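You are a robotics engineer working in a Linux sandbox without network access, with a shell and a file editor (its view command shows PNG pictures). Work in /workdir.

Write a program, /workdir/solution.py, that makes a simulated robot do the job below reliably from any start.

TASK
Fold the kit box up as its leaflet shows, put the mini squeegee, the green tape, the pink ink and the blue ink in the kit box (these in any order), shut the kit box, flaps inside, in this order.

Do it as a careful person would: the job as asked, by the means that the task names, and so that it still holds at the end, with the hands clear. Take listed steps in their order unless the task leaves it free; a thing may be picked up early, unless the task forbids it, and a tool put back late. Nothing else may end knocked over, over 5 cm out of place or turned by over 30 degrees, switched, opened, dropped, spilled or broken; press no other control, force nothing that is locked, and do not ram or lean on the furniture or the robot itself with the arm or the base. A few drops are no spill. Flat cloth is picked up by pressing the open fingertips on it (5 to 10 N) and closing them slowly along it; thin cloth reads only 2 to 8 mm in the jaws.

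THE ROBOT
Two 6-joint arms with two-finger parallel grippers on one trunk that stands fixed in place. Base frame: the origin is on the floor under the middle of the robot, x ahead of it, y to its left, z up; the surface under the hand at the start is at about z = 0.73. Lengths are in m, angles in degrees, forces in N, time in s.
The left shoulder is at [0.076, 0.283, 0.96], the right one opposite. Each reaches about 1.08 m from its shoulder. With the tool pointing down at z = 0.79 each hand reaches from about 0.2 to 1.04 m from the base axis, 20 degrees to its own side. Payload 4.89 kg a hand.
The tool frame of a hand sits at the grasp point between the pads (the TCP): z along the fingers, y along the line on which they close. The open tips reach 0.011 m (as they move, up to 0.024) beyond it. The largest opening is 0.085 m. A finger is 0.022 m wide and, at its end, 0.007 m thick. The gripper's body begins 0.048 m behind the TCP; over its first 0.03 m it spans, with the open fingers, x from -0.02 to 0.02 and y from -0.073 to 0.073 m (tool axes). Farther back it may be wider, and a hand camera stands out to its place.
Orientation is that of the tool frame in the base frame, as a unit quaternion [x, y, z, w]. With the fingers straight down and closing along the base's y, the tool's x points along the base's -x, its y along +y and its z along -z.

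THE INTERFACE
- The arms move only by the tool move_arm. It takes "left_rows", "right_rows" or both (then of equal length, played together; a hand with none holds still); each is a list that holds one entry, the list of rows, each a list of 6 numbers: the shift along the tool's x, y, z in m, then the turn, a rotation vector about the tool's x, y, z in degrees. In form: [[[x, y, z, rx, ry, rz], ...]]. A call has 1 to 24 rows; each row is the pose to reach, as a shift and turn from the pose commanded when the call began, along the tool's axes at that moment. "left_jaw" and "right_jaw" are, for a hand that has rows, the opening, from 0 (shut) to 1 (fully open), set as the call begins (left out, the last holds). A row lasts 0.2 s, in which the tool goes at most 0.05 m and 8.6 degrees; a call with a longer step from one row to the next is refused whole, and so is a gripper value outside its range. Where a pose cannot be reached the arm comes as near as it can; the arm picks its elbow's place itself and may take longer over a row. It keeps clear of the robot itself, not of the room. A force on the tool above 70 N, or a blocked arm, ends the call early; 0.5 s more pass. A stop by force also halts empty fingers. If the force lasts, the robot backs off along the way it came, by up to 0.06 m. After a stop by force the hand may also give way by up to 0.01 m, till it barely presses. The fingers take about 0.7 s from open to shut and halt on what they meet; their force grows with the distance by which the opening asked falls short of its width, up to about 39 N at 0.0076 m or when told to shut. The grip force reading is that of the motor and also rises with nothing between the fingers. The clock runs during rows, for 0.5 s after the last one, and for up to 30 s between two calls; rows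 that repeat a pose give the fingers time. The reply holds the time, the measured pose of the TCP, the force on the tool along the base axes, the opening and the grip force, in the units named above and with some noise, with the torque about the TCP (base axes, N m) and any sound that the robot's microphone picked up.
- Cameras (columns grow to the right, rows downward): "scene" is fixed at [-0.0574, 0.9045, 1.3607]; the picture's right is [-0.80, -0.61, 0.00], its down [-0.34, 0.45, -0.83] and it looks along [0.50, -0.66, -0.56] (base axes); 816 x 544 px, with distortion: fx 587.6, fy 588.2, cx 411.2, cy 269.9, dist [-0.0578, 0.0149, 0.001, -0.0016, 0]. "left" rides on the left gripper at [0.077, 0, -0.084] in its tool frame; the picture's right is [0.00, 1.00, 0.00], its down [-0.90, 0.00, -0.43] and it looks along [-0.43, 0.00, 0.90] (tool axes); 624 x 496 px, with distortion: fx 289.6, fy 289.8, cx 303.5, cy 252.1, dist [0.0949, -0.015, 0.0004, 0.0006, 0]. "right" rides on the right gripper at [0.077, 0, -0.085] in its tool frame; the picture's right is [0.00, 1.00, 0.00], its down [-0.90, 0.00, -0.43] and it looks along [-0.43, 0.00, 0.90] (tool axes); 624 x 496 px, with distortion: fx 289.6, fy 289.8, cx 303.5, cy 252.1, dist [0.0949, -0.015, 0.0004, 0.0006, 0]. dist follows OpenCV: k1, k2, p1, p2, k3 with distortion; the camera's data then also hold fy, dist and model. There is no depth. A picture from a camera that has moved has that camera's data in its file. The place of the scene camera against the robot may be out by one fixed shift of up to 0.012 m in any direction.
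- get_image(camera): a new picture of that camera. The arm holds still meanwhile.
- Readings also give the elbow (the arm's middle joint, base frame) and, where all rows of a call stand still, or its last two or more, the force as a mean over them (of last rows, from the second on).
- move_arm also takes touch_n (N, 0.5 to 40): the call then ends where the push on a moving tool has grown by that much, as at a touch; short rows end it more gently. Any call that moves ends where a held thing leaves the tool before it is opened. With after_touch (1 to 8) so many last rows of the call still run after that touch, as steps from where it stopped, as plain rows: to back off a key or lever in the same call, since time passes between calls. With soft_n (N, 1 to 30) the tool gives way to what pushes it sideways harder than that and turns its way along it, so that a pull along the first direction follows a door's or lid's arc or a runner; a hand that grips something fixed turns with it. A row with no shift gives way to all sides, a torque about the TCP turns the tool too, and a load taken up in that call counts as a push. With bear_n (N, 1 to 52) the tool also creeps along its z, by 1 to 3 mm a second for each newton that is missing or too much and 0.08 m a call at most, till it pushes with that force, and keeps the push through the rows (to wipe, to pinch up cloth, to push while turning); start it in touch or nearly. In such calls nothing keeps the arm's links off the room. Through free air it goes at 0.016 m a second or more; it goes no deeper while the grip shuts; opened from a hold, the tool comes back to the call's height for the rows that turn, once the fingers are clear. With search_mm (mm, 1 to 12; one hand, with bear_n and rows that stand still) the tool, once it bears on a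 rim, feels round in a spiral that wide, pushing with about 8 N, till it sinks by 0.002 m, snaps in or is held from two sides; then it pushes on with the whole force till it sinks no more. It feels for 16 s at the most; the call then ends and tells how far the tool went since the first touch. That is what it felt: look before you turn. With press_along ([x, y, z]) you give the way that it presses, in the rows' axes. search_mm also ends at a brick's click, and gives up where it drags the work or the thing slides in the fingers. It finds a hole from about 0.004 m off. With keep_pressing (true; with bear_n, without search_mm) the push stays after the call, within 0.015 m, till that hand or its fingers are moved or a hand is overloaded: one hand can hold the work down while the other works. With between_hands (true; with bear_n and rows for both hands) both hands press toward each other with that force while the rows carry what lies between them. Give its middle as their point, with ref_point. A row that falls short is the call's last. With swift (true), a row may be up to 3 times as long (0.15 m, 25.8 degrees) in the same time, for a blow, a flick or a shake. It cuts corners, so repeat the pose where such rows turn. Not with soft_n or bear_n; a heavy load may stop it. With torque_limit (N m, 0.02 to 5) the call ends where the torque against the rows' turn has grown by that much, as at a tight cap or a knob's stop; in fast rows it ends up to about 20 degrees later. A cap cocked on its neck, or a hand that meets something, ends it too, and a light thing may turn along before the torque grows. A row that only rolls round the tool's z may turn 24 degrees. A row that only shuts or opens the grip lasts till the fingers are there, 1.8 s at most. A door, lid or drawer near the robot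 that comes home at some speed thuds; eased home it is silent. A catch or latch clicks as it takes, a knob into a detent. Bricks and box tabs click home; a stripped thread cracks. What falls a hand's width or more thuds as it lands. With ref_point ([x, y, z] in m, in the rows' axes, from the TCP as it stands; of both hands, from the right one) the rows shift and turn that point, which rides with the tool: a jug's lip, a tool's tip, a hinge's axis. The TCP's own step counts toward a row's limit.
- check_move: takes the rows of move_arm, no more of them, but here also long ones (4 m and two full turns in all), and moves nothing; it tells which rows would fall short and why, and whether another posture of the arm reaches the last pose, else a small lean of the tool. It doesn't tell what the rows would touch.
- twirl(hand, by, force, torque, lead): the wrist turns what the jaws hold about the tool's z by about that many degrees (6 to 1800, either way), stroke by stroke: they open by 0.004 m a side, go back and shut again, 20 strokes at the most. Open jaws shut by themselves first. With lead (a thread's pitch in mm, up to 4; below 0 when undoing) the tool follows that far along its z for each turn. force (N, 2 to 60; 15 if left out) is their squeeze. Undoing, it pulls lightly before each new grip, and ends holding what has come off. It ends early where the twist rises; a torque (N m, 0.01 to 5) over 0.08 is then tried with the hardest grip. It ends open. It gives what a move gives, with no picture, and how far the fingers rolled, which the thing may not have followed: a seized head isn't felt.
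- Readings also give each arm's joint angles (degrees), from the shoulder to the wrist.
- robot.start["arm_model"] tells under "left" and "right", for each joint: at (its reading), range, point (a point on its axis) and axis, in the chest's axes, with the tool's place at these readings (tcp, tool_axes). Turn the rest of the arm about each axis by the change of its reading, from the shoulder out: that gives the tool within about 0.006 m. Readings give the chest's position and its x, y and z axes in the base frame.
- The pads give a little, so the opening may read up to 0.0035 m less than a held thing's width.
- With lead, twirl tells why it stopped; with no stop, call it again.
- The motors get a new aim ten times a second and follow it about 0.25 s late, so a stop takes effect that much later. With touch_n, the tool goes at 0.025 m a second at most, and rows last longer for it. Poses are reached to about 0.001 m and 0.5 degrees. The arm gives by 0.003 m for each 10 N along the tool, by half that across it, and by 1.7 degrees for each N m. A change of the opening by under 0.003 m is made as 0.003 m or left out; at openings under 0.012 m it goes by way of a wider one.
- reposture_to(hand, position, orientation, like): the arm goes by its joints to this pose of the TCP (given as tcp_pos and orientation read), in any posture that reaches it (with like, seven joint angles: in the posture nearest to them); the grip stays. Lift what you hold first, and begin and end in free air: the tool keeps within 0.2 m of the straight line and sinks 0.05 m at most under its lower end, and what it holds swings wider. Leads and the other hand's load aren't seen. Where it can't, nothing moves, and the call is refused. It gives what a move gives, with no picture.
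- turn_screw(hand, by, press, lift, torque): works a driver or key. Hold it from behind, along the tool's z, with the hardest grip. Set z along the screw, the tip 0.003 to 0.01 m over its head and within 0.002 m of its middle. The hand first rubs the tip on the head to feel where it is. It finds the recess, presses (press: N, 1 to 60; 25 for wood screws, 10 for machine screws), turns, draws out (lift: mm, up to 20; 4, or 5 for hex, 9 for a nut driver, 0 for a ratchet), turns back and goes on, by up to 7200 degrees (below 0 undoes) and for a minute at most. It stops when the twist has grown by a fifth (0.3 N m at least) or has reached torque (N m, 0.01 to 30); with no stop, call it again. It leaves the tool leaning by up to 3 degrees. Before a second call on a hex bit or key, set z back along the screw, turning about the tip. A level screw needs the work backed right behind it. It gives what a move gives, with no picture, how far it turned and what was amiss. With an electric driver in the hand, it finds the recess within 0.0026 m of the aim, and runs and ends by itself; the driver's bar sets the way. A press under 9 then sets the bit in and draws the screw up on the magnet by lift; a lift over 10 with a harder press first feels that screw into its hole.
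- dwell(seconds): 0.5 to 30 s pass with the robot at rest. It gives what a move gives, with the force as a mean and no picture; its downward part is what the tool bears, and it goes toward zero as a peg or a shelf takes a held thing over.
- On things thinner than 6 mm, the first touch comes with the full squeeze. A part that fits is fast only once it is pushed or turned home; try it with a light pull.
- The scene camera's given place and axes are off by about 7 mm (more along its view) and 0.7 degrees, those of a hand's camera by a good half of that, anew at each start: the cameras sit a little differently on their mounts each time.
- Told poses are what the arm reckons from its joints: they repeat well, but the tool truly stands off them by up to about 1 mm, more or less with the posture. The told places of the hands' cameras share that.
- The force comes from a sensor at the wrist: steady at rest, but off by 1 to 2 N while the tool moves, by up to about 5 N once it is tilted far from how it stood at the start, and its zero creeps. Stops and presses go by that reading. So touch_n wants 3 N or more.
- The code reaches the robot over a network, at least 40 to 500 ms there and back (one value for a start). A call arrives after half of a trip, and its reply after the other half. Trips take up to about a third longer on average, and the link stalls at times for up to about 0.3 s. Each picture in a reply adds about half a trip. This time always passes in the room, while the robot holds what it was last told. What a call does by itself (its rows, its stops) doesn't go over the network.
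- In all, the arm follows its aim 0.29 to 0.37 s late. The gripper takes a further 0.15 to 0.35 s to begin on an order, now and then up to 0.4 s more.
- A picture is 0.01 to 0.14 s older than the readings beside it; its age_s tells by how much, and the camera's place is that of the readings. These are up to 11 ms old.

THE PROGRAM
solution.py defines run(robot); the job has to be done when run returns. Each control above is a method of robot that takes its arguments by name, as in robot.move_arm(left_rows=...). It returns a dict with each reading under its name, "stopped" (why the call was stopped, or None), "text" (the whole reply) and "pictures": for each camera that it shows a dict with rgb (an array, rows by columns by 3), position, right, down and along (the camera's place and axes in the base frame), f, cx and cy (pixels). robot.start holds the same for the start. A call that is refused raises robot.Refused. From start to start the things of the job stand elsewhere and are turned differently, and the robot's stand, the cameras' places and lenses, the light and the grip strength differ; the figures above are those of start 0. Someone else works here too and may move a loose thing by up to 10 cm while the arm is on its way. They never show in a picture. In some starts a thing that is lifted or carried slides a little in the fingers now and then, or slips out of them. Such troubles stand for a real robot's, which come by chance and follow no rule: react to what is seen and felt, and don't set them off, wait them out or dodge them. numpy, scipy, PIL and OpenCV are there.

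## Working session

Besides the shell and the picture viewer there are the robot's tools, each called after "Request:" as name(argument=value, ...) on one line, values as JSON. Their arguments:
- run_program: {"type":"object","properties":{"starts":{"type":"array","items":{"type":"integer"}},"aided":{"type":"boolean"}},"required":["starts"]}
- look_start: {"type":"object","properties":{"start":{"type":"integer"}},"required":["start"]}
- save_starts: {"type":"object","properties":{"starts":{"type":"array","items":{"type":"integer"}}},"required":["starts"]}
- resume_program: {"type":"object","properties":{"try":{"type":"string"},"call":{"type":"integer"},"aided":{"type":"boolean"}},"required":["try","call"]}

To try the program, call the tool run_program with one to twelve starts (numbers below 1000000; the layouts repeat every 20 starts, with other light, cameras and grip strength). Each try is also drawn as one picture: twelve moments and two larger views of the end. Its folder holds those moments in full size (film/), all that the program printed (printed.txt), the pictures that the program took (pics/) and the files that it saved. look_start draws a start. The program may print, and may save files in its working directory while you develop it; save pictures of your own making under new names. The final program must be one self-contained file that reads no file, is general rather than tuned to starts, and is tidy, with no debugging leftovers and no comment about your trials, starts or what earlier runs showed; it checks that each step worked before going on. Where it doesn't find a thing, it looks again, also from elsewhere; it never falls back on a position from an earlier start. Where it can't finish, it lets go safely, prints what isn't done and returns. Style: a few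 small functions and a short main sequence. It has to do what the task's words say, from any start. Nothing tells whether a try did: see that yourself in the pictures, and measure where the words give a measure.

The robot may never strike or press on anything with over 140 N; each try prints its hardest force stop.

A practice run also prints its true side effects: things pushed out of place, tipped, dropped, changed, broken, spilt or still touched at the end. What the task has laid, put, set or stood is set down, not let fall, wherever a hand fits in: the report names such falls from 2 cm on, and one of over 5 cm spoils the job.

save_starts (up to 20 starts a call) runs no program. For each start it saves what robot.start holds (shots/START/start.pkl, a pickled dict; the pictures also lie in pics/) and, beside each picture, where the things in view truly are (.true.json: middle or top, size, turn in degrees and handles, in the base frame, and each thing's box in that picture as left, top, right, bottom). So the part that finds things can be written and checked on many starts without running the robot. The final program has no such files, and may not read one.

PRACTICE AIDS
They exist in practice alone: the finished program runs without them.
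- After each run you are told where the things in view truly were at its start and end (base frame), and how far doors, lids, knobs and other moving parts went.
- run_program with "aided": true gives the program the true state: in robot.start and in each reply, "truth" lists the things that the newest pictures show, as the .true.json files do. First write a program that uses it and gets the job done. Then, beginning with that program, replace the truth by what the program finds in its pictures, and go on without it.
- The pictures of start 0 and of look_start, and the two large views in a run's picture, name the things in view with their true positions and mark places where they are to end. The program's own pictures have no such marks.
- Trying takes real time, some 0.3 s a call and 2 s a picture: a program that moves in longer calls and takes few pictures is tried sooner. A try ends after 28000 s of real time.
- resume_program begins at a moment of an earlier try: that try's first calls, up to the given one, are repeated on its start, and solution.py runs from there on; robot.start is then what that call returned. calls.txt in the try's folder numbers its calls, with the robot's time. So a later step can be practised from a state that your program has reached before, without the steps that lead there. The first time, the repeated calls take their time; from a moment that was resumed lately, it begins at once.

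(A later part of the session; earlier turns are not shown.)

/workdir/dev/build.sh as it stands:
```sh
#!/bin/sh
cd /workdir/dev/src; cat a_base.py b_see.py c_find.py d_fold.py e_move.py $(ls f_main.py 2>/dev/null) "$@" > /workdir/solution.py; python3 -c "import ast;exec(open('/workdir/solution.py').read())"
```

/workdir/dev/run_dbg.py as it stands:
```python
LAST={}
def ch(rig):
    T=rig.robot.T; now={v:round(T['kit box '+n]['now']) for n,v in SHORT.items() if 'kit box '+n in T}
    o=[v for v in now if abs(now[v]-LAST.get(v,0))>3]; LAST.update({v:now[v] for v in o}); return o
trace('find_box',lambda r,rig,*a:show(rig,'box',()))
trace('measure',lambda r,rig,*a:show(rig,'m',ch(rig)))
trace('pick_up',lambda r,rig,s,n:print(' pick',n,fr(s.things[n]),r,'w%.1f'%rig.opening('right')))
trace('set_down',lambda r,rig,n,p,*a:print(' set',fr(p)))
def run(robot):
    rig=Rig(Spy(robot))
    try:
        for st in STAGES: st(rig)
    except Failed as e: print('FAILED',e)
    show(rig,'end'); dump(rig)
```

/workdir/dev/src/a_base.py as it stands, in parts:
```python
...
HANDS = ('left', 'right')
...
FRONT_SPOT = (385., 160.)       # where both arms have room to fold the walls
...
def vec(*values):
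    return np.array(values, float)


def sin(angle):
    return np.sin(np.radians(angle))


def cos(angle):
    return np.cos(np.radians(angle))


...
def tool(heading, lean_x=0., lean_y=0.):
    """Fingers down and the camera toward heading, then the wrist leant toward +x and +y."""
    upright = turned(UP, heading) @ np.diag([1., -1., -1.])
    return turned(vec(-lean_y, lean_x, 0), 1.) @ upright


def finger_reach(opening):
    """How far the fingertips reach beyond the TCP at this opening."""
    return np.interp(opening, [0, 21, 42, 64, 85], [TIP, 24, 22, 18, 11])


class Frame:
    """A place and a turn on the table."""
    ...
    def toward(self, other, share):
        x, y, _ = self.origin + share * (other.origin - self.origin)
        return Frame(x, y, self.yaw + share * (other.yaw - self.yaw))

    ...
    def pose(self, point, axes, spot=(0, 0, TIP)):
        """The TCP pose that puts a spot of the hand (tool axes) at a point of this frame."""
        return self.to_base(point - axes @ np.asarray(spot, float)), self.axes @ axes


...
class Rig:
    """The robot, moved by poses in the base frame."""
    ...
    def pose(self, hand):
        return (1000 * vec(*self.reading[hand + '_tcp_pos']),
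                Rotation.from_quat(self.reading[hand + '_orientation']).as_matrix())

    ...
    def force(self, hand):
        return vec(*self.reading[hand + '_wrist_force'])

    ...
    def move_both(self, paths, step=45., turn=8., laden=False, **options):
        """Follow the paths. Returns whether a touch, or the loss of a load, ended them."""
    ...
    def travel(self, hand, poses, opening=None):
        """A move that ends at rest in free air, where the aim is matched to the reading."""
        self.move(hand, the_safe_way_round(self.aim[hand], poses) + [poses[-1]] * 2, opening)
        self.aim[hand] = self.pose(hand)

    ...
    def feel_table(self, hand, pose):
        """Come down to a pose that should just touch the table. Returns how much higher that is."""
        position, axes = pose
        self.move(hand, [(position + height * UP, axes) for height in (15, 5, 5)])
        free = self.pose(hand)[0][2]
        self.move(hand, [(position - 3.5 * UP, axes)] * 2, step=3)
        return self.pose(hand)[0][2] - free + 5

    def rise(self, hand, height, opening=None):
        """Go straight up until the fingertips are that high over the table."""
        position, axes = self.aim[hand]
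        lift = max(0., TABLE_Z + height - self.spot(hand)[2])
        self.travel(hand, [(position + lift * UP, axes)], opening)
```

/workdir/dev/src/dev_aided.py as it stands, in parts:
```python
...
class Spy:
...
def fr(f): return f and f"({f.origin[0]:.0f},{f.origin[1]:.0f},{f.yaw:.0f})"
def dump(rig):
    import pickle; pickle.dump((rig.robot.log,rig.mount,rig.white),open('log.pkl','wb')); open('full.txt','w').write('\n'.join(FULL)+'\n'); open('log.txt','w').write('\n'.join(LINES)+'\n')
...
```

```bash
cd /workdir/dev; cat src/f_main.py src/dev_aided.py src/run_dbg.py res.py vt.py layouts.py; ls /workdir /workdir/runs* 2>/dev/null | tail -30
```

```text
# ---------------------------------------------------------------- the stages of the job

def measure(rig, eye, axes, edges, needed=True):
    """Look at the box from this place over it, and fit it anew. Returns the picture."""
    picture = look(rig, 'right', [rig.box.pose(eye, axes, CAMERA)])
    box = fit_edges([picture], rig.box, edges)
    if box is None and needed:
        raise Failed('the box is not where it was')
    rig.box = box or rig.box
    return picture


def work_through(rig, picture, look_again, steps):
    """Each step has a line where card is seen until the step has worked."""
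    for what, start, end, step in steps:
        tries = 0
        while shows_card(picture, rig.box, start, end):
            if tries == 3:
                raise Failed(f'the {what} would not fold')
            step()
            picture, tries = look_again(), tries + 1


def calibrate(rig):
    stand_aside(rig)
    find_box(rig, BLANK, BLANK_EDGES, look_round(rig, SURVEY_VIEWS + CLOSE_VIEWS), calibrate=True)


def lock_front(rig):
    rig.clicks = 0
    roll_front(rig, rig.box)
    for _ in range(3):
        seat_tabs(rig, rig.box)
        if rig.clicks >= 2:
            break
    rig.grip('right', 30)
    rig.rise('right', 110)
    rig.travel('right', [rig.box.pose((0, -160, 200), tool(180))])
    hold_down(rig, 'left', rig.box, 10, 30)


def fold_front(rig):
    def look_again(needed=False):
        return measure(rig, (0, -110, 400), tool(180, 13, -12), FRONT_EDGES + LID_EDGES, needed)

    make_room(rig, Frame(*FRONT_SPOT), folded=False)
    rig.travel('right', [rig.box.pose((0, -160, 300), tool(180))])
    hold_down(rig, 'left', rig.box, 10, 30)
    work_through(rig, look_again(needed=True), look_again, [
        *[('side wall', (121 * s, -70, CARD), (121 * s, 40, CARD), lambda s=s: fold_side(rig, rig.box, s)) for s in (1, -1)],
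        *[('front ear', (98 * s, -112, 0), (98 * s, -135, 0), lambda s=s: fold_ear(rig, rig.box, s, -1, 82)) for s in (-1, 1)],
        ('inner wall', (-60, -137, CARD), (60, -137, CARD), lambda: crease_front(rig, rig.box)),
        ('front wall', (-60, -101, 0), (60, -101, 0), lambda: lock_front(rig))])


def fold_back(rig):
    def look_again(needed=False):
        return measure(rig, (0, 50, 400), tool(180, 13, -12), WALL_EDGES, needed)

    make_room(rig, Frame(*LID_SPOT), folded=True)
    rig.travel('right', [rig.box.pose((0, 0, 300), tool(180))])
    hold_down(rig, 'left', rig.box, 235, 30)
    work_through(rig, look_again(needed=True), look_again, [
        *[('back ear', (96 * s, 115, 0), (96 * s, 138, 0), lambda s=s: fold_ear(rig, rig.box, s, 1, 89)) for s in (-1, 1)],
        *[('wing', (109 * s, 200, CARD), (109 * s, 280, CARD), lambda s=s: fold_wing(rig, rig.box, s)) for s in (1, -1)]])
    rig.rise('left', 110)


def view_tray(rig):
    """Measure the box; if it has strayed, find it and bring it back first."""
    view = ((0, -90, 330), tool(270), WALL_EDGES)
    try:
        picture = measure(rig, *view)
        if rig.box.near(Frame(*LID_SPOT), 30, 6):
            return picture
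    except Failed:
        pass
    make_room(rig, Frame(*LID_SPOT), folded=True)
    return measure(rig, *view)


def raise_lid(rig):
    def look_again():
        rig.rise('right', 110)
        view_tray(rig)
        return look(rig, 'left', [lid_finger(rig.box, 360, 230), rig.box.pose((0, 400, 340), tool(90), CAMERA)])

    def flap():
        rig.travel('left', [lid_finger(rig.box, 360, 110)])
        hold_down(rig, 'right', rig.box, 170, -30)
        fold_flap(rig, rig.box)

    work_through(rig, look_again(), look_again, [
        ('flap', (-50, 346, CARD), (50, 346, CARD), flap),
        ('lid', (-50, 296, CARD), (50, 296, CARD), lambda: lift_lid(rig, rig.box)),
        ('back wall', (-50, 250, CARD), (50, 250, CARD), lambda: raise_back_wall(rig, rig.box))])


def place_in(box, name):
    return Frame(*box.to_base((*THINGS[name].place, 0))[:2], box.yaw + 270)


def is_packed(box, name, frame):
    """Whether the thing lies at its place, clear of where the wings and the flap go."""
    corners = box.to_local(footprint(THINGS[name], frame))
    return frame.near(place_in(box, name), 14) and np.abs(corners[:, :2]).max() < 80


def pack(rig):
    for _ in range(12):
        survey = survey_table(rig, [view_tray(rig)] + look_round(rig, SURVEY_VIEWS[:1]))
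        left = [name for name, frame in survey.things.items() if not is_packed(rig.box, name, frame)]
        if not left:
            break
        name = max(left, key=lambda name: is_inside(rig.box, survey.things[name]))
        if pick_up(rig, survey, name):
            set_down(rig, name, place_in(rig.box, name), CARD, 63)
    missing = left + [name for name in THINGS if name not in survey.things]
    if missing:
        raise Failed('not in the box: ' + ', '.join(missing))


CLEAR_OF_A_SHUT_BOX = (((94, -75, RIM + 1), (94, -30, RIM + 1)), ((-50, -99, RIM + 1), (50, -99, RIM + 1)),
                       ((-70, 135, 0), (0, 135, 0)))


def shut(rig):
    view_tray(rig)
    shut_lid(rig, rig.box)
    stand_aside(rig)
    measure(rig, (0, -90, 330), tool(270), WALL_EDGES, needed=False)
    picture = look(rig, 'right', [rig.box.pose((-110, 20, 220), tool(180, -18), CAMERA)])
    rig.rise('right', 280)
    if any(shows_card(picture, rig.box, *line) for line in CLEAR_OF_A_SHUT_BOX):
        raise Failed('the lid is not down')


STAGES = (('find the box', calibrate), ('fold the front', fold_front), ('fold the back', fold_back),
          ('raise the lid', raise_lid), ('put the things in', pack), ('shut the box', shut))


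def let_go(rig):
    """Set down what is in the hand, loosen both grips and lift the hands clear."""
    for hand in HANDS:
        try:
            position, axes = rig.aim[hand] = rig.pose(hand)
            if rig.laden and hand == 'right':
                rig.move(hand, [(vec(*position[:2], TABLE_Z + TIP), axes)], step=8, touch_n=5, laden=True)
                rig.laden = False
            rig.grip(hand, min(85, rig.opening(hand) + 14))
            rig.rise(hand, 200)
        except (Failed, rig.robot.Refused) as trouble:
            print(f'The {hand} hand could not get clear: {trouble}')


def attempt(rig, what, stage):
    for _ in range(3):
        try:
            stage(rig)
            return True
        except (Failed, rig.robot.Refused) as trouble:
            print(f'Could not {what}: {trouble}')
            let_go(rig)
    return False


def run(robot):
    rig = Rig(robot)
    for done, (what, stage) in enumerate(STAGES):
        if not attempt(rig, what, stage):
            print('Not done:', ', '.join(what for what, _ in STAGES[done:]))
            return
    print('The kit box is folded, packed and shut.')


# ================= dev overlay
np.set_printoptions(precision=1,suppress=True,linewidth=200)
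SHORT={'left side':'LS','right side':'RS','left front ear':'LFE','right front ear':'RFE','left back ear':'LBE','right back ear':'RBE','front wall':'FW','wall top':'WT','inner wall':'IW','back wall':'BW','lid':'LID','left lid wing':'LW','right lid wing':'RW','lid flap':'FL'}
class Spy:
    def __init__(s,robot): s.r=robot; s.start=robot.start; s.T={}; s.n=0; s.Refused=robot.Refused; s.note(robot.start); s.fmax=0; s.log=[]
    def note(s,r):
        for t in r.get('truth',[]): s.T[t['name']]=t
    def __getattr__(s,name):
        f=getattr(s.r,name)
        def call(**k):
            r=f(**k); s.n+=1; s.note(r)
            if name=='get_image': s.log.append((s.n,k['camera'],dict(s.T)))
            if name=='move_arm':
                s.fmax=max(s.fmax,*[np.linalg.norm(r[h+'_wrist_force']) for h in HANDS if h+'_rows' in k and 'bear_n' not in k],0)
                ex=[l[:200] for l in r['text'].split('\n') if not l.startswith(('time_s','left_','right_','chest','left joints','right joints','stops so far')) and 'changed by as much' not in l]
                ex=[l.replace('the force on the tool passed its limit at ','').split('(the readings')[0] for l in ex]
                if ex: log('   !',s.n,ex,loud=any('stopped' in l and 'touch' not in l and 'left the tool' not in l or 'thud' in l for l in ex))
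            if name in('move_arm','dwell') and RIG:
                import sys; fr_=sys._getframe(1); nm=[]
                while fr_:
                    if fr_.f_code.co_name not in('play','move_both','move','g','<lambda>','travel'): nm.append(f"{fr_.f_code.co_name}")
                    fr_=fr_.f_back
                rig=RIG[0]; old=rig.reading; rig.reading=r; b=rig.box or TABLE
                FULL.append(f"{s.n} {nm[0]} "+' '.join(f"{h[0].upper()}{'*'*(h+'_rows' in k)}{b.to_local(rig.spot(h))} F{rig.force(h).round().astype(int)} w{rig.opening(h):.0f}" for h in HANDS if h+'_rows' in k or np.linalg.norm(rig.force(h))>4).replace('[ ','[').replace('  ',' ').replace('  ',' ')+(' STOP '+r['stopped'][11:60] if r.get('stopped') else ''))
                rig.reading=old
            return r
        return call
VERBOSE=False; LOUD=False; LINES=[]; FULL=[]; RIG=[]
def log(*a,loud=False):
    LINES.append(' '.join(map(str,a)))
    FULL.append(LINES[-1])
    if loud or LOUD: print(LINES[-1])
def show(rig,tag,only=None,loud=False):
    T=rig.robot.T; k=T.get('kit box')
    an=' '.join(f"{v}{T['kit box '+n]['now']:.0f}" for n,v in SHORT.items() if 'kit box '+n in T and abs(T['kit box '+n]['now'])>1.5 and (only is None or v in only))
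    b=rig.box
    log(f"#{rig.robot.n} {tag} F{rig.robot.fmax:.0f}",b and f"[{b.origin[0]:.0f},{b.origin[1]:.0f},{b.yaw:.1f}]",k and b and f"err({b.origin[0]-k['centre'][0]*1000:.1f},{b.origin[1]-k['centre'][1]*1000:.1f})",an,loud=loud); rig.robot.fmax=0
def trace(name,fmt):
    f=globals()[name]
    def g(*a,**k):
        r=f(*a,**k); fmt(r,*a); return r
    globals()[name]=g
def fr(f): return f and f"({f.origin[0]:.0f},{f.origin[1]:.0f},{f.yaw:.0f})"
def dump(rig):
    import pickle; pickle.dump((rig.robot.log,rig.mount,rig.white),open('log.pkl','wb')); open('full.txt','w').write('\n'.join(FULL)+'\n'); open('log.txt','w').write('\n'.join(LINES)+'\n')
def peek(rig,hand,names,cam='scene'):
    rig.robot.get_image(camera=cam); T=rig.robot.T
    print('  ',rig.box.to_local(rig.spot(hand)),rig.force(hand),' '.join(f"{v}{T['kit box '+n]['now']:.0f}" for n,v in SHORT.items() if v in names and 'kit box '+n in T),np.array(T['kit box']['centre'][:2])*1000)
def watch(rig,hand,names,cam='scene'):
    f=rig.move
    def g(*a,**k):
        r=f(*a,**k); peek(rig,hand,names,cam); return r
    rig.move=g
LAST={}; OUT=[]
def ch(rig):
    T=rig.robot.T; now={v:round(T['kit box '+n]['now']) for n,v in SHORT.items() if 'kit box '+n in T}
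    o=[v for v in now if abs(now[v]-LAST.get(v,0))>3]; LAST.update({v:now[v] for v in o}); return o
trace('find_box',lambda r,rig,*a:show(rig,'box',()))
trace('measure',lambda r,rig,*a:show(rig,'m',ch(rig)))
trace('pick_up',lambda r,rig,s,n:log(' pick',rig.robot.n,n,fr(s.things[n]),r,'w%.1f'%rig.opening('right'),loud=not r))
trace('set_down',lambda r,rig,n,p,*a:log(' set',fr(p)))
trace('lock_front',lambda r,rig:log(' clicks',rig.clicks,loud=rig.clicks!=2))
def go(rig,first=0,last=9):
    for w,st in STAGES[first:last]:
        if not attempt(rig,w,st): break
def run(robot):
    rig=Rig(Spy(robot)); RIG.append(rig)
    try:
        go(rig)
    except Failed as e: print('FAILED',e)
    finally:
        show(rig,'end',loud=True); dump(rig)
"""res.py RUN CALL 'code'  -> builds a solution that resumes with that run's calibration"""
import sys,pickle,subprocess,numpy as np
run,call,code=sys.argv[1],int(sys.argv[2]),sys.argv[3]
log,mount,white=pickle.load(open(f'/workdir/runs/{run}/log.pkl','rb'))
k=[T for n,c,T in log if n<=call and 'kit box' in T]
k=k[-1]['kit box'] if k else dict(centre=(.395,.02),yaw=0)
s=open('/workdir/dev/src/run_dbg.py').read()
s=s.replace("        go(rig)\n",f"        rig.mount={{h:np.array(v) for h,v in { {h:v.tolist() for h,v in mount.items()} }.items()}}; rig.white={ {h:np.array(v).tolist() for h,v in white.items()} }; rig.box=Frame({k['centre'][0]*1000},{k['centre'][1]*1000},{k['yaw']}); rig.robot.n={call}\n"+''.join('        '+l+'\n' for l in code.split('\n')))
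open('/tmp/run.py','w').write(s); subprocess.run(['/workdir/dev/build.sh','dev_aided.py','/tmp/run.py'])
import json,glob,pickle,sys,numpy as np,cv2
sys.path.insert(0,'/workdir/dev'); from mosaic import mosaic
for f in ('a_base','b_see','c_find','d_fold','e_move'):
    try: exec(open(f'/workdir/dev/src/{f}.py').read())
    except FileNotFoundError: pass
np.set_printoptions(precision=2,suppress=True,linewidth=200)
def data(png):
    d=json.load(open(png[:-4]+'.json')); d['rgb']=cv2.imread(png)[:,:,::-1].copy(); return d
def pics(run,cam='right'): return [data(f) for f in sorted(glob.glob(f'/workdir/runs/{run}/pics/*_{cam}.png'))[1:]]
def u8(rgb,k=140): return np.clip(rgb[...,::-1]*k,0,255).astype(np.uint8)
def truebox(T):
    P={'kit box':(0,0),'kit box lid':(0,226.05),'kit box inner wall':(0,-169.8),'kit box lid flap':(0,332.5),'kit box front wall':(0,-115.75),'kit box back wall':(0,115.65),'kit box wall top':(0,-143.2),'kit box left side':(-110.7,0),'kit box right side':(110.7,0)}
    a=np.array([P[n] for n in P if n in T],float); b=np.array([T[n]['centre'][:2] for n in P if n in T])*1000
    za=a@[1,1j]; zb=b@[1,1j]; r=((zb-zb.mean())*np.conj(za-za.mean())).sum(); r/=abs(r); o=zb.mean()-r*za.mean()
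    return Frame(o.real,o.imag,np.degrees(np.angle(r)))
def load(run):
    log,mount,white=pickle.load(open(f'/workdir/runs/{run}/log.pkl','rb')); out=[]
    files=sorted(f for f in glob.glob(f'/workdir/runs/{run}/pics/*.png') if not f.split('/')[-1].startswith('000'))
    for f,(n,cam,T) in zip(files,log): p=Picture(data(f),mount[cam],white[cam]); p.n=n; p.T=T; p.cam=cam; p.file=f; out.append(p)
    return out
def tbox(p):
    k=p.T['kit box']; return Frame(k['centre'][0]*1000,k['centre'][1]*1000,k['yaw'])
def overlay(p,box,edges,search=6):
    im=u8(p.rgb); pts,n=edge_points(edges); f=find_edges(p,box,pts,n,search)
    for u in p.project(box.to_base(pts)): cv2.circle(im,tuple(np.int32(u)),1,(0,0,255),-1)
    for u in f[2]: cv2.circle(im,tuple(np.int32(u)),1,(0,255,0),-1)
    cv2.putText(im,str(p.n),(4,16),0,.6,(0,255,255),2)
    return im
import json,glob,numpy as np,cv2,pickle
def things(s):
    T={}
    for f in glob.glob(f'/workdir/shots/{s}/pics/*.true.json'):
        for t in json.load(open(f))['things']: T[t['name']]=t
    return T
OUT=np.array([(84,-196),(84,-146),(88,-140),(89.5,-148),(133,-148),(135,-88),(135,88),(133,143.5),(82,146),(122,190),(122,305),(77,312),(66,352.5)])/1000
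OUT=np.r_[OUT,OUT[::-1]*[-1,1]]
def rz(a): a=np.radians(a); return np.array([[np.cos(a),-np.sin(a)],[np.sin(a),np.cos(a)]])
if __name__=='__main__':
    tiles=[]
    for s in range(20):
        T=things(s); im=np.full((270,390,3),255,np.uint8)
        px=lambda P:np.int32(np.c_[(0.8-P[:,1])*280,(1.05-P[:,0])*280])
        for n,t in T.items():
            if n.startswith('kit box ') : continue
            c=np.array(t['centre'][:2])
            if n=='kit box': P=OUT@rz(t['yaw']).T+c; col=(80,140,190)
            else:
                P=np.array([(1,1),(1,-1),(-1,-1),(-1,1)])*np.array(t['size'][:2])/2@rz(t['yaw']).T+c
                col={'mini squeegee':(0,120,255),'green tape':(0,180,0),'pink ink':(200,0,255),'blue ink':(255,0,0)}.get(n,(150,150,150))
            cv2.fillPoly(im,[px(P)],col)
        cv2.polylines(im,[px(np.array([(0.17,0.6),(0.17,-0.6)]))],0,(0,0,0))
        cv2.polylines(im,[px(np.array([(0.1,0),(1,0)]))],0,(200,200,200))
        cv2.putText(im,str(s),(5,20),0,0.7,(0,0,0),2); cv2.rectangle(im,(0,0),(389,269),(0,0,0)); tiles.append(im)
        k=T.get('kit box'); l=T.get('box leaflet')
        print(s,k['centre'][:2],k['yaw'],k['size'],'leaf',l and (l['centre'][:2],l['yaw']),[n for n in T if not n.startswith('kit box') and 'leaflet' not in n and n not in('mini squeegee','green tape','pink ink','blue ink')],sum(n in T for n in('mini squeegee','green tape','pink ink','blue ink')))
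    cv2.imwrite('/tmp/v.png',cv2.vconcat([cv2.hconcat(tiles[i:i+4]) for i in range(0,20,4)]))
048_start26
049_start26
050_start20
050_start21
050_start22
050_start23
051_start21
052_start21
052_start24
052_start25
052_start27
052_start28
052_start29
053_start21
054_start21
055_start21
056_start21
057_start25
058_start25
059_start25
060_start25
061_start25
062_start24
063_start21
063_start24
063_start30
063_start31
063_start33
064_start31
065_start31
```

```bash
cd /workdir/runs; for s in 33 30 24; do echo == $s; grep -E "slide_blank|feel_table| box F" 063_start$s/full.txt | head -42 | cut -c1-210; done
```

```text
== 33
== 30
== 24grep: 063_start33/full.txt: No such file or directory
grep: 063_start30/full.txt: No such file or directory
grep: 063_start24/full.txt: No such file or directory
```

```bash
cd /workdir/runs; ls 063_start33 065_start31; for s in 33 30 24; do echo == $s; head -14 063_start$s/log.txt | cut -c1-250; done; head -50 063_start33/calls.txt | cut -c1-200
```

```text
063_start33:
calls.txt
film
film.png
log.pkl
log.txt
pics
printed.txt
solution.py

065_start31:
calls.txt
film
film.png
full.txt
log.pkl
log.txt
pics
printed.txt
solution.py
== 33
#13 box F1 [484,170,-21.3] err(0.5,1.7) 
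#20 box F1 [484,170,-21.3] err(0.5,1.9) 
 pick 27 pink ink (472,-112,0) True w50.1
 set (472,-140,240)
#36 box F1 [484,170,-21.3] err(0.5,1.7) 
 pick 43 blue ink (359,-111,0) True w49.5
 set (360,-140,240)
#52 box F1 [484,170,-21.4] err(0.5,1.8) 
#68 box F10 [433,163,1.1] err(-0.5,2.1) 
#84 box F12 [411,166,1.0] err(-0.6,2.2) 
#100 box F12 [395,164,1.8] err(-0.6,1.9) 
#106 m F2 [396,164,1.8] err(-0.2,1.7) 
#120 m F20 [396,164,1.8] err(-0.5,1.6) RS82
#134 m F18 [398,164,1.8] err(0.1,2.1) LS82
== 30
#13 box F1 [379,194,-16.5] err(-1.0,1.1) 
#20 box F1 [379,194,-16.5] err(-0.9,1.2) 
 pick 27 mini squeegee (471,-65,99) True w50.0
 set (466,-160,270)
#36 box F1 [379,194,-16.4] err(-0.8,1.1) 
#52 box F12 [381,166,-3.0] err(-0.7,1.1) 
#68 box F13 [383,162,-0.8] err(-0.5,1.3) 
#74 m F2 [382,162,-0.8] err(-0.6,1.1) 
#88 m F19 [382,162,-0.8] err(-0.8,1.1) RS82
#102 m F31 [385,162,-0.9] err(-0.5,0.3) 
#116 m F20 [388,162,-0.8] err(-1.1,0.4) LS82 LFE-4 LBE-4
#122 m F1 [388,163,-0.8] err(-0.9,0.6) LS77 LFE91
#128 m F2 [388,163,-0.9] err(-1.0,0.7) RS77 RFE91
#146 m F50 [388,164,-1.0] err(-1.0,0.6) FW51 IW85
== 24
#13 box F1 [348,256,-14.6] err(-0.5,-0.2) 
#20 box F1 [348,256,-14.6] err(-0.4,0.1) 
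 pick 27 pink ink (325,-46,90) True w50.0
 set (286,-140,240)
#36 box F1 [348,256,-14.6] err(-0.5,0.1) 
 pick 43 blue ink (443,-27,90) True w50.0
 set (444,-182,240)
#52 box F3 [348,256,-14.6] err(-0.2,-0.1) 
 pick 59 mini squeegee (531,-140,151) True w50.0
 set (530,-160,270)
#68 box F2 [348,256,-14.6] err(-0.3,0.2) 
   ! 71 ["right hand out of reach, approached as far as the arm can: row 3 (row 3: the arm would meet the robot's body; short by 0.005 m and"]
#82 box F1 [348,256,-14.6] err(-0.4,0.0) 
   ! 85 ["right hand out of reach, approached as far as the arm can: row 3 (row 3: the arm would meet the robot's body; short by 0.004 m and"]
1 1.4 s move_arm
2 2.8 s move_arm
3 5.2 s move_arm
4 7.4 s move_arm
5 7.5 s get_image
6 10.6 s move_arm
7 10.7 s get_image
8 13.2 s move_arm
9 13.3 s get_image
10 18.0 s move_arm
11 18.1 s get_image
12 21.0 s move_arm
13 21.1 s get_image
14 24.0 s move_arm
15 25.4 s move_arm
16 26.8 s move_arm
17 32.0 s move_arm
18 32.1 s get_image
19 35.2 s move_arm
20 35.3 s get_image
21 36.6 s check_move
22 36.7 s check_move
23 39.9 s move_arm
24 40.0 s get_image
25 41.8 s move_arm
26 43.4 s move_arm
27 45.6 s move_arm
28 47.4 s move_arm
29 50.0 s move_arm
30 52.0 s move_arm
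31 53.8 s move_arm
32 54.8 s move_arm
33 57.6 s move_arm
34 57.7 s get_image
35 60.8 s move_arm
36 60.9 s get_image
37 62.1 s check_move
38 62.2 s check_move
39 65.4 s move_arm
40 65.5 s get_image
41 67.2 s move_arm
42 68.8 s move_arm
43 71.0 s move_arm
44 73.0 s move_arm
45 75.7 s move_arm
46 77.7 s move_arm
47 79.5 s move_arm
48 80.5 s move_arm
49 83.3 s move_arm
50 83.4 s get_image
```

```bash
cd /workdir/dev; python3 res.py 063_start33 52 'slide_blank(rig,Frame(*FRONT_SPOT)); find_box(rig,BLANK,BLANK_EDGES,look_round(rig,SURVEY_VIEWS))'; tail -8 /workdir/solution.py | cut -c1-300
```

```text
def run(robot):
    rig=Rig(Spy(robot)); RIG.append(rig)
    try:
        rig.mount={h:np.array(v) for h,v in {'left': [0.0, 0.0, 0.0, 0.0, 0.0, 0.0], 'right': [4.55235927420998, 3.8987185237572746, -3.412392128403116, -0.06445244859275659, -0.21584954767479878, -0.41638083518323066]}.items()}; rig.white={'right': [167.0, 167.0, 160.0], 'left': [179.0, 180.0, 172.
        slide_blank(rig,Frame(*FRONT_SPOT)); find_box(rig,BLANK,BLANK_EDGES,look_round(rig,SURVEY_VIEWS))
    except Failed as e: print('FAILED',e)
    finally:
        show(rig,'end',loud=True); dump(rig)
```

Request:
resume_program(try="063_start33", call=52, aided=true)

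```text
start 33: the program ran to its end; ended at 128 s after 16 calls; force stops 0; side effects: none; picture: runs/066_start33/film.png
truly, at the start (base frame, m): kit box middle [0.484, 0.168, 0.731], turned -21.0 degrees; mini squeegee middle [0.635, -0.025, 0.739], turned -119.0 degrees; kit box inside top [0.485, 0.169, 0.733], turned -21.0 degrees; green tape middle [0.619, -0.141, 0.739], turned 136.0 degrees; pink ink middle [0.472, -0.114, 0.744], turned -140.0 degrees; blue ink middle [0.359, -0.112, 0.744], turned -71.0 degrees; kit box back wall middle [0.527, 0.276, 0.731], turned to -0.0 degrees (shut 90.0, open 0.0); kit box right back ear middle [0.629, 0.235, 0.731], turned to 0.0 degrees (shut 90.0, open 0.0); kit box lid middle [0.567, 0.378, 0.731], turned to 0.0 degrees (shut 90.0, open 0.0); kit box left back ear middle [0.424, 0.315, 0.731], turned to 0.0 degrees (shut 90.0, open 0.0); kit box right side middle [0.588, 0.127, 0.731], turned to 0.0 degrees (shut 90.0, open 0.0); kit box right lid wing middle [0.662, 0.345, 0.731], turned to 0.0 degrees (shut 90.0, open 0.0); letter p block middle [0.495, -0.355, 0.742], turned -78.0 degrees; kit box left side middle [0.381, 0.208, 0.731], turned to 0.0 degrees (shut 90.0, open 0.0); kit box left lid wing middle [0.474, 0.418, 0.731], turned to 0.0 degrees (shut 90.0, open 0.0); letter i block middle [0.605, -0.35, 0.742], turned -110.0 degrees
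truly, at the end (base frame, m): kit box middle [0.432, 0.162, 0.731], turned 1.0 degrees; mini squeegee middle [0.635, -0.025, 0.739], turned -119.0 degrees; kit box inside top [0.432, 0.163, 0.733], turned 1.0 degrees; green tape middle [0.619, -0.141, 0.739], turned 136.0 degrees; pink ink middle [0.472, -0.142, 0.744], turned -140.0 degrees; blue ink middle [0.36, -0.142, 0.744], turned -71.0 degrees; kit box lid flap middle [0.428, 0.494, 0.731], turned to -0.0 degrees (shut 90.0, open 0.0); kit box right lid wing middle [0.53, 0.392, 0.732], turned to 0.1 degrees (shut 90.0, open 0.0); kit box lid middle [0.429, 0.388, 0.731], turned to 0.0 degrees (shut 90.0, open 0.0); kit box left lid wing middle [0.329, 0.39, 0.732], turned to 0.0 degrees (shut 90.0, open 0.0); kit box right back ear middle [0.541, 0.278, 0.732], turned to 0.0 degrees (shut 90.0, open 0.0); kit box back wall middle [0.431, 0.278, 0.731], turned to -0.0 degrees (shut 90.0, open 0.0); kit box left side middle [0.321, 0.161, 0.732], turned to 0.1 degrees (shut 90.0, open 0.0); kit box left back ear middle [0.32, 0.276, 0.732], turned to 0.0 degrees (shut 90.0, open 0.0); kit box right side middle [0.542, 0.163, 0.732], turned to 0.0 degrees (shut 90.0, open 0.0); kit box front wall middle [0.433, 0.046, 0.732], turned to 0.0 degrees (shut 90.0, open 0.0)
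truly, parts that move: kit box back wall turns from 90 (shut) to 0 (open) degrees: -0 at the start, -0 to -0 on the way, -0 at the end; kit box right back ear turns from 90 (shut) to 0 (open) degrees: 0 at the start, 0 to 0 on the way, 0 at the end; kit box lid turns from 90 (shut) to 0 (open) degrees: 0 at the start, 0 to 0 on the way, 0 at the end; kit box left back ear turns from 90 (shut) to 0 (open) degrees: 0 at the start, 0 to 0 on the way, 0 at the end; kit box right side turns from 90 (shut) to 0 (open) degrees: 0 at the start, 0 to 0 on the way, 0 at the end; kit box right lid wing turns from 90 (shut) to 0 (open) degrees: 0 at the start, 0 to 0.1 on the way, 0.1 at the end; kit box left side turns from 90 (shut) to 0 (open) degrees: 0 at the start, 0 to 0.1 on the way, 0.1 at the end; kit box left lid wing turns from 90 (shut) to 0 (open) degrees: 0 at the start, 0 to 0 on the way, 0 at the end
#68 end F0 [432,164,0.7] err(-0.3,1.9)
```

```bash
cd /workdir/runs; cut -c1-200 066_start33/full.txt; cat 066_start33/calls.txt | tail -18
```

```text
53 slide_blank R*[-94.1 -166.6 59.6] F[0 0 0] w0
54 feel_table R*[-96.3 -166.5 4.8] F[0 0 0] w0
55 feel_table R*[-96.1 -166.6 -0.3] F[-1 -2 8] w0
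56 slide_blank L*[66.9 353.3 56.9] F[0 0 1] w50 R[-96.1 -166.6 -0.3] F[-1 -2 8] w0
57 feel_table L*[66.6 353.1 2.1] F[0 1 0] w50 R[-96.1 -166.6 -0.3] F[-1 -2 9] w0
58 feel_table L*[67.1 353.8 -3.1] F[-2 0 9] w51 R[-96.1 -166.6 -0.3] F[0 -1 8] w0
59 slide_blank L*[62.3 347. -2.3] F[0 1 1] w50 R*[-91.4 -160.4 0.7] F[0 0 0] w0
60 slide_blank L*[-155.5 304.4 -0.6] F[3 0 6] w52 R*[-117.3 -225.4 1.2] F[0 0 0] w0
61 slide_blank L*[-154.8 308.9 -0.8] F[-2 -2 8] w51 R*[-119.5 -232.4 1.3] F[0 0 0] w0
62 rise L*[-155.5 311.4 277.5] F[0 1 0] w50
63 rise R*[-119.5 -232.3 279.7] F[0 1 0] w0
64 stand_aside L*[-111.6 334.1 310.2] F[0 1 0] w50
65 look R*[ 40.1 -346.1 436.5] F[0 0 0] w85
67 look R*[-83.3 2.1 389.9] F[0 0 0] w85
#68 box F9 [432,164,0.7] err(-0.3,1.9) 
#68 end F0 [432,164,0.7] err(-0.3,1.9) 
51 86.4 s move_arm
52 86.5 s get_image
53 90.8 s move_arm
54 92.2 s move_arm
55 93.8 s move_arm
56 97.2 s move_arm
57 98.8 s move_arm
58 100.4 s move_arm
59 102.4 s move_arm
60 112.2 s move_arm
61 113.3 s move_arm
62 115.9 s move_arm
63 118.5 s move_arm
64 121.1 s move_arm
65 124.7 s move_arm
66 124.8 s get_image
67 127.9 s move_arm
68 128.0 s get_image
```

```bash
cd /workdir; grep -l -i "drag" runs/*/solution.py dev/*.py | head -30; grep -h -i -A14 "def drag" runs/*/solution.py dev/*.py | head -60; ls runs | tr '\n' ' '; ls *.md dev/*.md notes* 2>/dev/null
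```

```text
runs/039_start17/solution.py
runs/041_start2/solution.py
    def drag(x,y,yaw,n):
        p,R0=g.cmd[h]; R1=rot('z',yaw)@R
        g.move(right=[(p,R0)]*3,bear_n=n)
        p,R0=g.cmd[h]
        g.move(right=[(A(x,y,p[2]),R1)]*2,step=0.012,turn=3,bear_n=n)
        g.pic('right'); k=g.T['kit box']; print(n,g.meas(h)[0]*1000,g.force(h),k['centre'],k['yaw'])
    drag(0.42,0.28,-5,6); drag(0.36,0.24,10,15); drag(0.385,0.2,0,10)
    lift_off(g,h,0.95); g.pic('scene'); g.pic('right'); k=g.T['kit box']; print(k['centre'],k['yaw'])
    b.o=A(0.385,0.2,0.73); b.R=np.eye(3)
    def chk(h,tag,ps):
        p0,R0=g.cmd[h]
        r=robot.check_move(**{h+'_rows':[[[float(x) for x in np.r_[R0.T@(p-p0),Rot.from_matrix(R0.T@R).as_rotvec(degrees=True)]] for p,R in ps]]})
        print(tag,r['text'][:330].replace('\n',' | '))
    hold(g,b,'left',0,265,(0,30),20,xdir=(0,1)); print(g.r['left_joint angles'])
    Rr=tool((-1,0),(0,-20))
--
def drag(rig,box,goal):
    pts={'left':(0,332),'right':(0,-170)}; ax={'left':tool(180,15,0),'right':tool(180)}
    for h in HANDS:
        rig.travel(h,[box.pose((*pts[h],150),ax[h])],opening=0); rig.move(h,[box.pose((*pts[h],8),ax[h])])
    rig.move_both({h:[rig.aim[h]]*3 for h in HANDS},bear_n=10)
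    print([ (box.to_local(rig.spot(h)),rig.force(h)) for h in HANDS])
    rig.move_both({h:[goal.pose((*pts[h],box.to_local(rig.spot(h))[2]),ax[h])] for h in HANDS},bear_n=10,step=25,turn=4)
    print([ (goal.to_local(rig.spot(h)),rig.force(h)) for h in HANDS])
    for h in HANDS: rig.rise(h,150)
def view(rig,box,y=-60):
    rig.travel('right',[box.pose((0,y,200),tool(180,10,-15))]); return true_box(rig)
def run(robot):
    rig=Rig(Spy(robot)); box=true_box(rig,('scene','left')); goal=Frame(*FRONT_SPOT,730)
    for i in range(4):
        drag(rig,box,goal); box=true_box(rig,('scene','right')); show(rig,'drag')
002_start1 003_start0 004_start16 005_start16 006_start16 007_start16 008_start16 009_start16 010_start0 011_start16 012_start16 013_start16 014_start16 015_start16 016_start16 017_start16 018_start16 019_start16 020_start16 021_start16 022_start16 023_start16 024_start16 025_start16 026_start16 027_start16 028_start16 029_start16 030_start16 031_start16 032_start16 033_start16 034_start16 035_start16 036_start16 037_start16 038_start16 039_start17 040_start2 041_start2 042_start0 042_start12 042_start17 042_start3 042_start4 042_start8 043_start26 043_start32 044_start26 045_start26 046_start26 047_start26 048_start26 049_start26 050_start20 050_start21 050_start22 050_start23 051_start21 052_start21 052_start24 052_start25 052_start27 052_start28 052_start29 053_start21 054_start21 055_start21 056_start21 057_start25 058_start25 059_start25 060_start25 061_start25 062_start24 063_start21 063_start24 063_start30 063_start31 063_start33 064_start31 065_start31 066_start33 
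```

```bash
cd /workdir/runs; head -c 1500 039_start17/printed.txt; echo; echo ----; head -c 1500 041_start2/printed.txt; echo; cd ../dev; python3 layouts.py | cut -c1-170
```

```text
6 [420.2 279.3 743.7] [ 0.2 -4.1  5.2] [0.409, 0.254, 0.731] 4.0
15 [363.  242.3 742. ] [ 5.9  1.8 15.3] [0.362, 0.227, 0.731] 9.0
   ! 12 ['stopped in row 5 (right hand): the held thing left the tool; the commanded pose is now the measured one']
10 [382.6 206.9 744.8] [ 2.3 -2.6  3.8] [0.379, 0.205, 0.731] 7.0
[0.379, 0.205, 0.731] 7.0
[-48.9, 14.8, 0.0, 143.9, 134.7, 70.6, -143.1]
near wing right hand would fall short: row 1, 2 (row 1: the arm would meet the other arm; short by 0.158 m and 12.0 degrees; no clear posture reaches the last pose from here; it does with the tool turned by [0.0, 14.0, 5.0] degrees about the base axes)
far wing every row is in reach
near side every row is in reach
near bear right hand would fall short: row 1, 2 (row 1: the arm would meet the other arm; short by 0.074 m and 8.0 degrees; another posture of the arm reaches the last pose)
   ! 19 ['right hand out of reach, approached as far as the arm can: row 4 (row 4: the arm would meet the other arm; short by 0.019 m and 2.0 degrees)']
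[-103.6   72.   134.9] [58.7, 32.2, 0.0, 91.9, 136.8, 82.0, 58.0]
   ! 21 ['right hand out of reach, approached as far as the arm can: row 1 (row 1: the arm would meet the other arm; short by 0.034 m and 0.0 degrees)']
[-103.8   72.7  137.1] [58.7, 32.1, 0.0, 91.7, 136.5, 82.0, 58.1]

----
[(array([  0.3, 332. ,   5.5]), array([ 1.8, -2. , 12.1])), (array([   0.1, -170. ,    2.6]), array([-2.4, -2.5, 15.7]))]
[(array([  1. , 332.5,   2.8]), array([ 8. , -2.7, 11.6])), (array([   2.9, -170.1,    2.8]), array([ 4.9, -3. , 11.2]))]
#12 drag Fmax2 [442,145,-13] 
[(array([ -1.3, 332. ,   5.6]), array([ 0.9, -1.8, 12. ])), (array([  -0.6, -170.2,    2.7]), array([-2.1, -2.4, 13.3]))]
[(array([ -1.7, 332.3,   3.1]), array([ 0.9, -0.1, -1.4])), (array([   1.2, -169.6,    2.7]), array([ 3.6, -2.2,  8.2]))]
#22 drag Fmax2 [426,154,-13] 
[(array([ -0.5, 332.2,   5.3]), array([ 1.3, -1.5, 10.8])), (array([  -0.4, -171. ,    2.5]), array([-1.9, -3.3, 15.7]))]
[(array([ -1.2, 332.3,   5.8]), array([ 0.8, -0.5, -0.6])), (array([   1.6, -170.5,    2.7]), array([ 3.4, -3.9,  9.2]))]
#32 drag Fmax2 [422,155,-11] 
[(array([ -0.7, 332.1,   5.5]), array([ 0.3, -1.9, 11. ])), (array([   0.3, -170.9,    2.7]), array([-1.7, -1.4, 10.2]))]
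[(array([ -0.8, 332.3,   6.8]), array([ 1.2, -0.3, -0.3])), (array([   2.1, -170.6,    2.9]), array([ 4.2, -1.9,  8.9]))]
#42 drag Fmax1 [416,157,-10] 
#58 side Fmax21 [416,157,-10] RS82
#69 side Fmax19 [418,157,-10] LS82 RS82
#75 ear Fmax1 [418,157,-10] LS78 RS82 LFE93
#79 ear Fmax1 [419,157,-10] LS78 RS77 LFE92 RFE92
#95 crease Fmax22 [419,158,-10] LS77 RS77 LFE92 RFE92 FW51 IW83
#117 roll Fmax29 [420,158,-10] LS88 RS88 LFE90 RFE90 FW91 WT58 IW122
   ! 129 ['heard: click, click']
#131 seat Fmax63 [422,159,-10] LS89 RS89 LFE90 RFE90 FW90 WT91 IW89
#
0 [0.509, 0.303] 7.0 [0.173, 0.183, 0.003] leaf None ['letter i block'] 4
1 [0.319, 0.099] -1.0 [0.173, 0.183, 0.003] leaf ([0.683, 0.251], -87.0) ['letter i block', 'letter p block'] 4
2 [0.511, 0.113] -7.0 [0.173, 0.183, 0.003] leaf None ['letter i block', 'letter p block'] 3
3 [0.437, 0.188] -19.0 [0.173, 0.183, 0.003] leaf ([0.745, 0.13], -87.0) ['letter i block'] 4
4 [0.347, 0.256] -15.0 [0.173, 0.183, 0.003] leaf ([0.672, 0.261], -93.0) ['letter i block'] 2
5 [0.399, 0.189] 13.0 [0.173, 0.183, 0.003] leaf ([0.784, 0.273], -103.0) ['letter i block', 'letter p block'] 4
6 [0.483, 0.152] -12.0 [0.173, 0.183, 0.003] leaf ([0.806, 0.105], -93.0) ['letter i block', 'letter p block'] 4
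7 [0.388, 0.268] 16.0 [0.173, 0.183, 0.003] leaf ([0.714, 0.391], -87.0) ['letter i block', 'letter p block'] 4
8 [0.406, 0.047] 1.0 [0.173, 0.183, 0.003] leaf ([0.724, 0.136], -85.0) ['letter i block', 'letter p block'] 4
9 [0.474, 0.107] -29.0 [0.173, 0.183, 0.003] leaf None ['letter p block', 'letter i block', 'leaf block'] 4
10 [0.38, 0.193] -17.0 [0.173, 0.183, 0.003] leaf ([0.768, 0.337], -108.0) ['letter i block', 'letter p block'] 4
11 [0.406, 0.263] 4.0 [0.173, 0.183, 0.003] leaf ([0.764, 0.337], -93.0) ['letter i block', 'letter p block', 'leaf block'] 4
12 [0.472, 0.274] 29.0 [0.173, 0.183, 0.003] leaf ([0.75, 0.256], -79.0) [] 4
13 [0.484, 0.168] -21.0 [0.173, 0.183, 0.003] leaf None ['letter p block', 'letter i block'] 4
14 [0.366, 0.242] -9.0 [0.173, 0.183, 0.003] leaf ([0.734, 0.358], -84.0) ['letter i block', 'letter p block'] 4
15 [0.347, 0.116] -17.0 [0.173, 0.183, 0.003] leaf ([0.675, 0.162], -86.0) ['letter i block', 'letter p block'] 4
16 [0.456, 0.087] -9.0 [0.173, 0.183, 0.003] leaf ([0.789, 0.174], -80.0) ['letter i block', 'letter p block'] 4
17 [0.396, 0.226] 6.0 [0.173, 0.183, 0.003] leaf ([0.704, 0.163], -98.0) ['letter i block', 'letter p block'] 4
18 [0.354, 0.333] -10.0 [0.173, 0.183, 0.003] leaf ([0.741, 0.21], -86.0) ['letter i block'] 3
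19 [0.475, 0.211] 13.0 [0.173, 0.183, 0.003] leaf ([0.759, 0.294], -86.0) ['letter i block', 'letter p block'] 4
```

View /tmp/v.png

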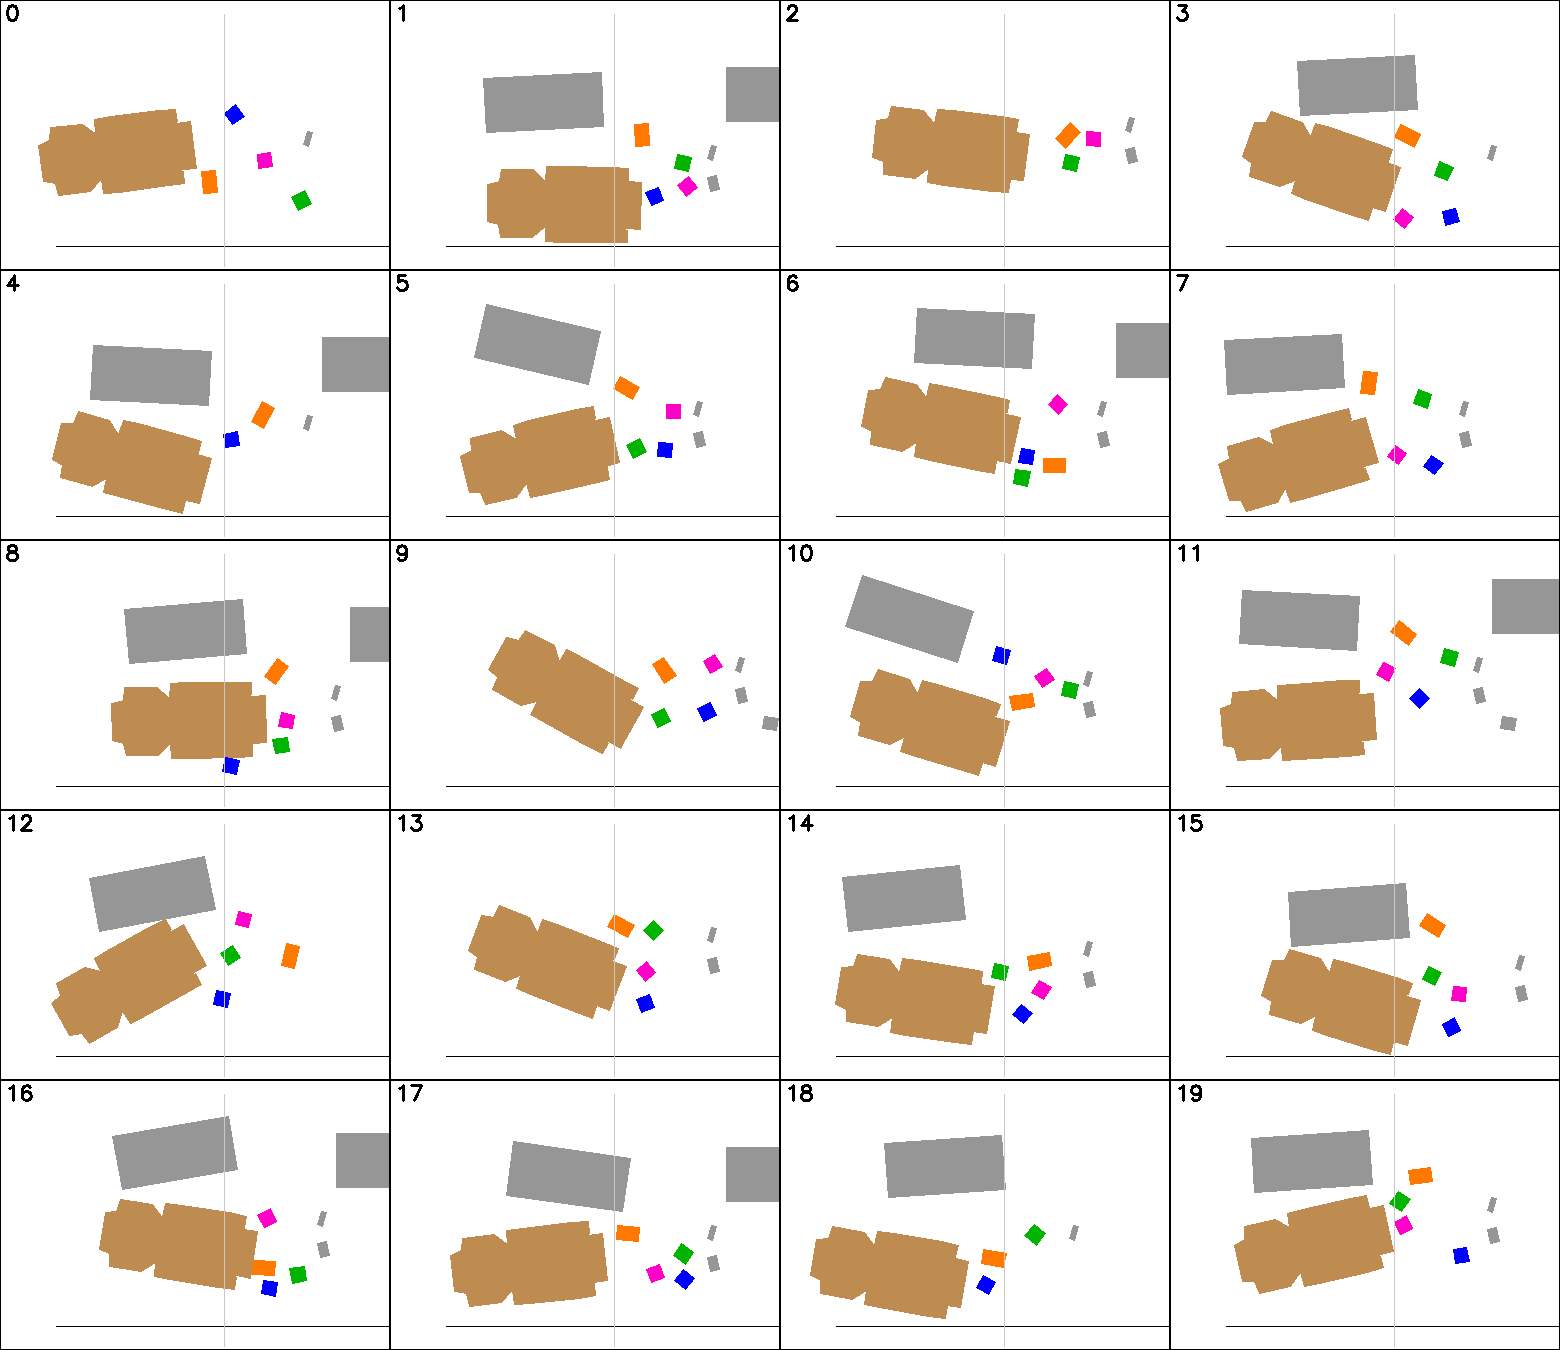

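```bash
cd /workdir/dev; cat > /tmp/run.py <<'EOF'
def cage(hand, box, slack, height):
    out = vec(cos(53), sin(53), 0)
    if hand == 'right':
        return box.pose(vec(-91, -159.6, height) - slack * out, tool(270, 10))
    return box.pose(vec(66, 352.8, height) + (slack - 8) * out, tool(233), (0, 0, finger_reach(50)))
def tb(rig):
    rig.robot.get_image(camera='scene'); T=rig.robot.T
    a=np.array(T['kit box']['centre'][:2])*1000; b=np.array(T['kit box lid flap']['centre'][:2])*1000
    d=b-a; rig.box=Frame(*a,np.degrees(np.arctan2(-d[0],d[1]))); return rig.box
def slide2(rig, goal, clear, tight, probe=False):
    box, low = rig.box, {}
    def move(*stages, **options):
        return rig.move_both({hand: [cage(hand, frame, slack, low[hand]) for frame, slack in stages] for hand in HANDS}, **options)
    for hand, opening in (('right', 0), ('left', 50)):
        rig.travel(hand, [cage(hand, box, 9, 120), cage(hand, box, 9, 60)], opening)
        low[hand] = rig.feel_table(hand, cage(hand, box, 9, 0)) + clear
    move((box, 9), (box, 9), (box, 1), step=3)
    if probe:
        for s in (0,-1,-2,-3):
            move((box,s),(box,s),(box,s)); print('  slack',s,rig.force('left'),rig.force('right'))
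    move((box,tight),(box,tight)); f0=(rig.force('left').round(),rig.force('right').round())
    t=move(*[(box.toward(goal, share), tight) for share in np.linspace(.1, 1, 10)], step=12, turn=2, touch_n=25)
    f1=(rig.force('left').round(),rig.force('right').round())
    if not t: move((goal, 8), step=4)
    for h in HANDS: rig.rise(h,150)
    b=tb(rig); print(fr(box),'->',fr(goal),'got',fr(b),'T'*t,*f0,'|',*f1,{h[0]:round(v,1) for h,v in low.items()})
def run(robot):
    rig=Rig(Spy(robot)); RIG.append(rig); G=Frame(*FRONT_SPOT)
    try:
        tb(rig); slide2(rig,G,.8,-1,True)
        for p in ((484,168,-21),(347,256,-15),(472,274,29),(347,116,-17),(354,333,-10)):
            slide2(rig,Frame(*p),.8,-1); slide2(rig,G,.8,-1)
    except Failed as e: print('FAILED',e)
    finally: dump(rig)
EOF
./build.sh dev_aided.py /tmp/run.py
```

```text
(no output)
```

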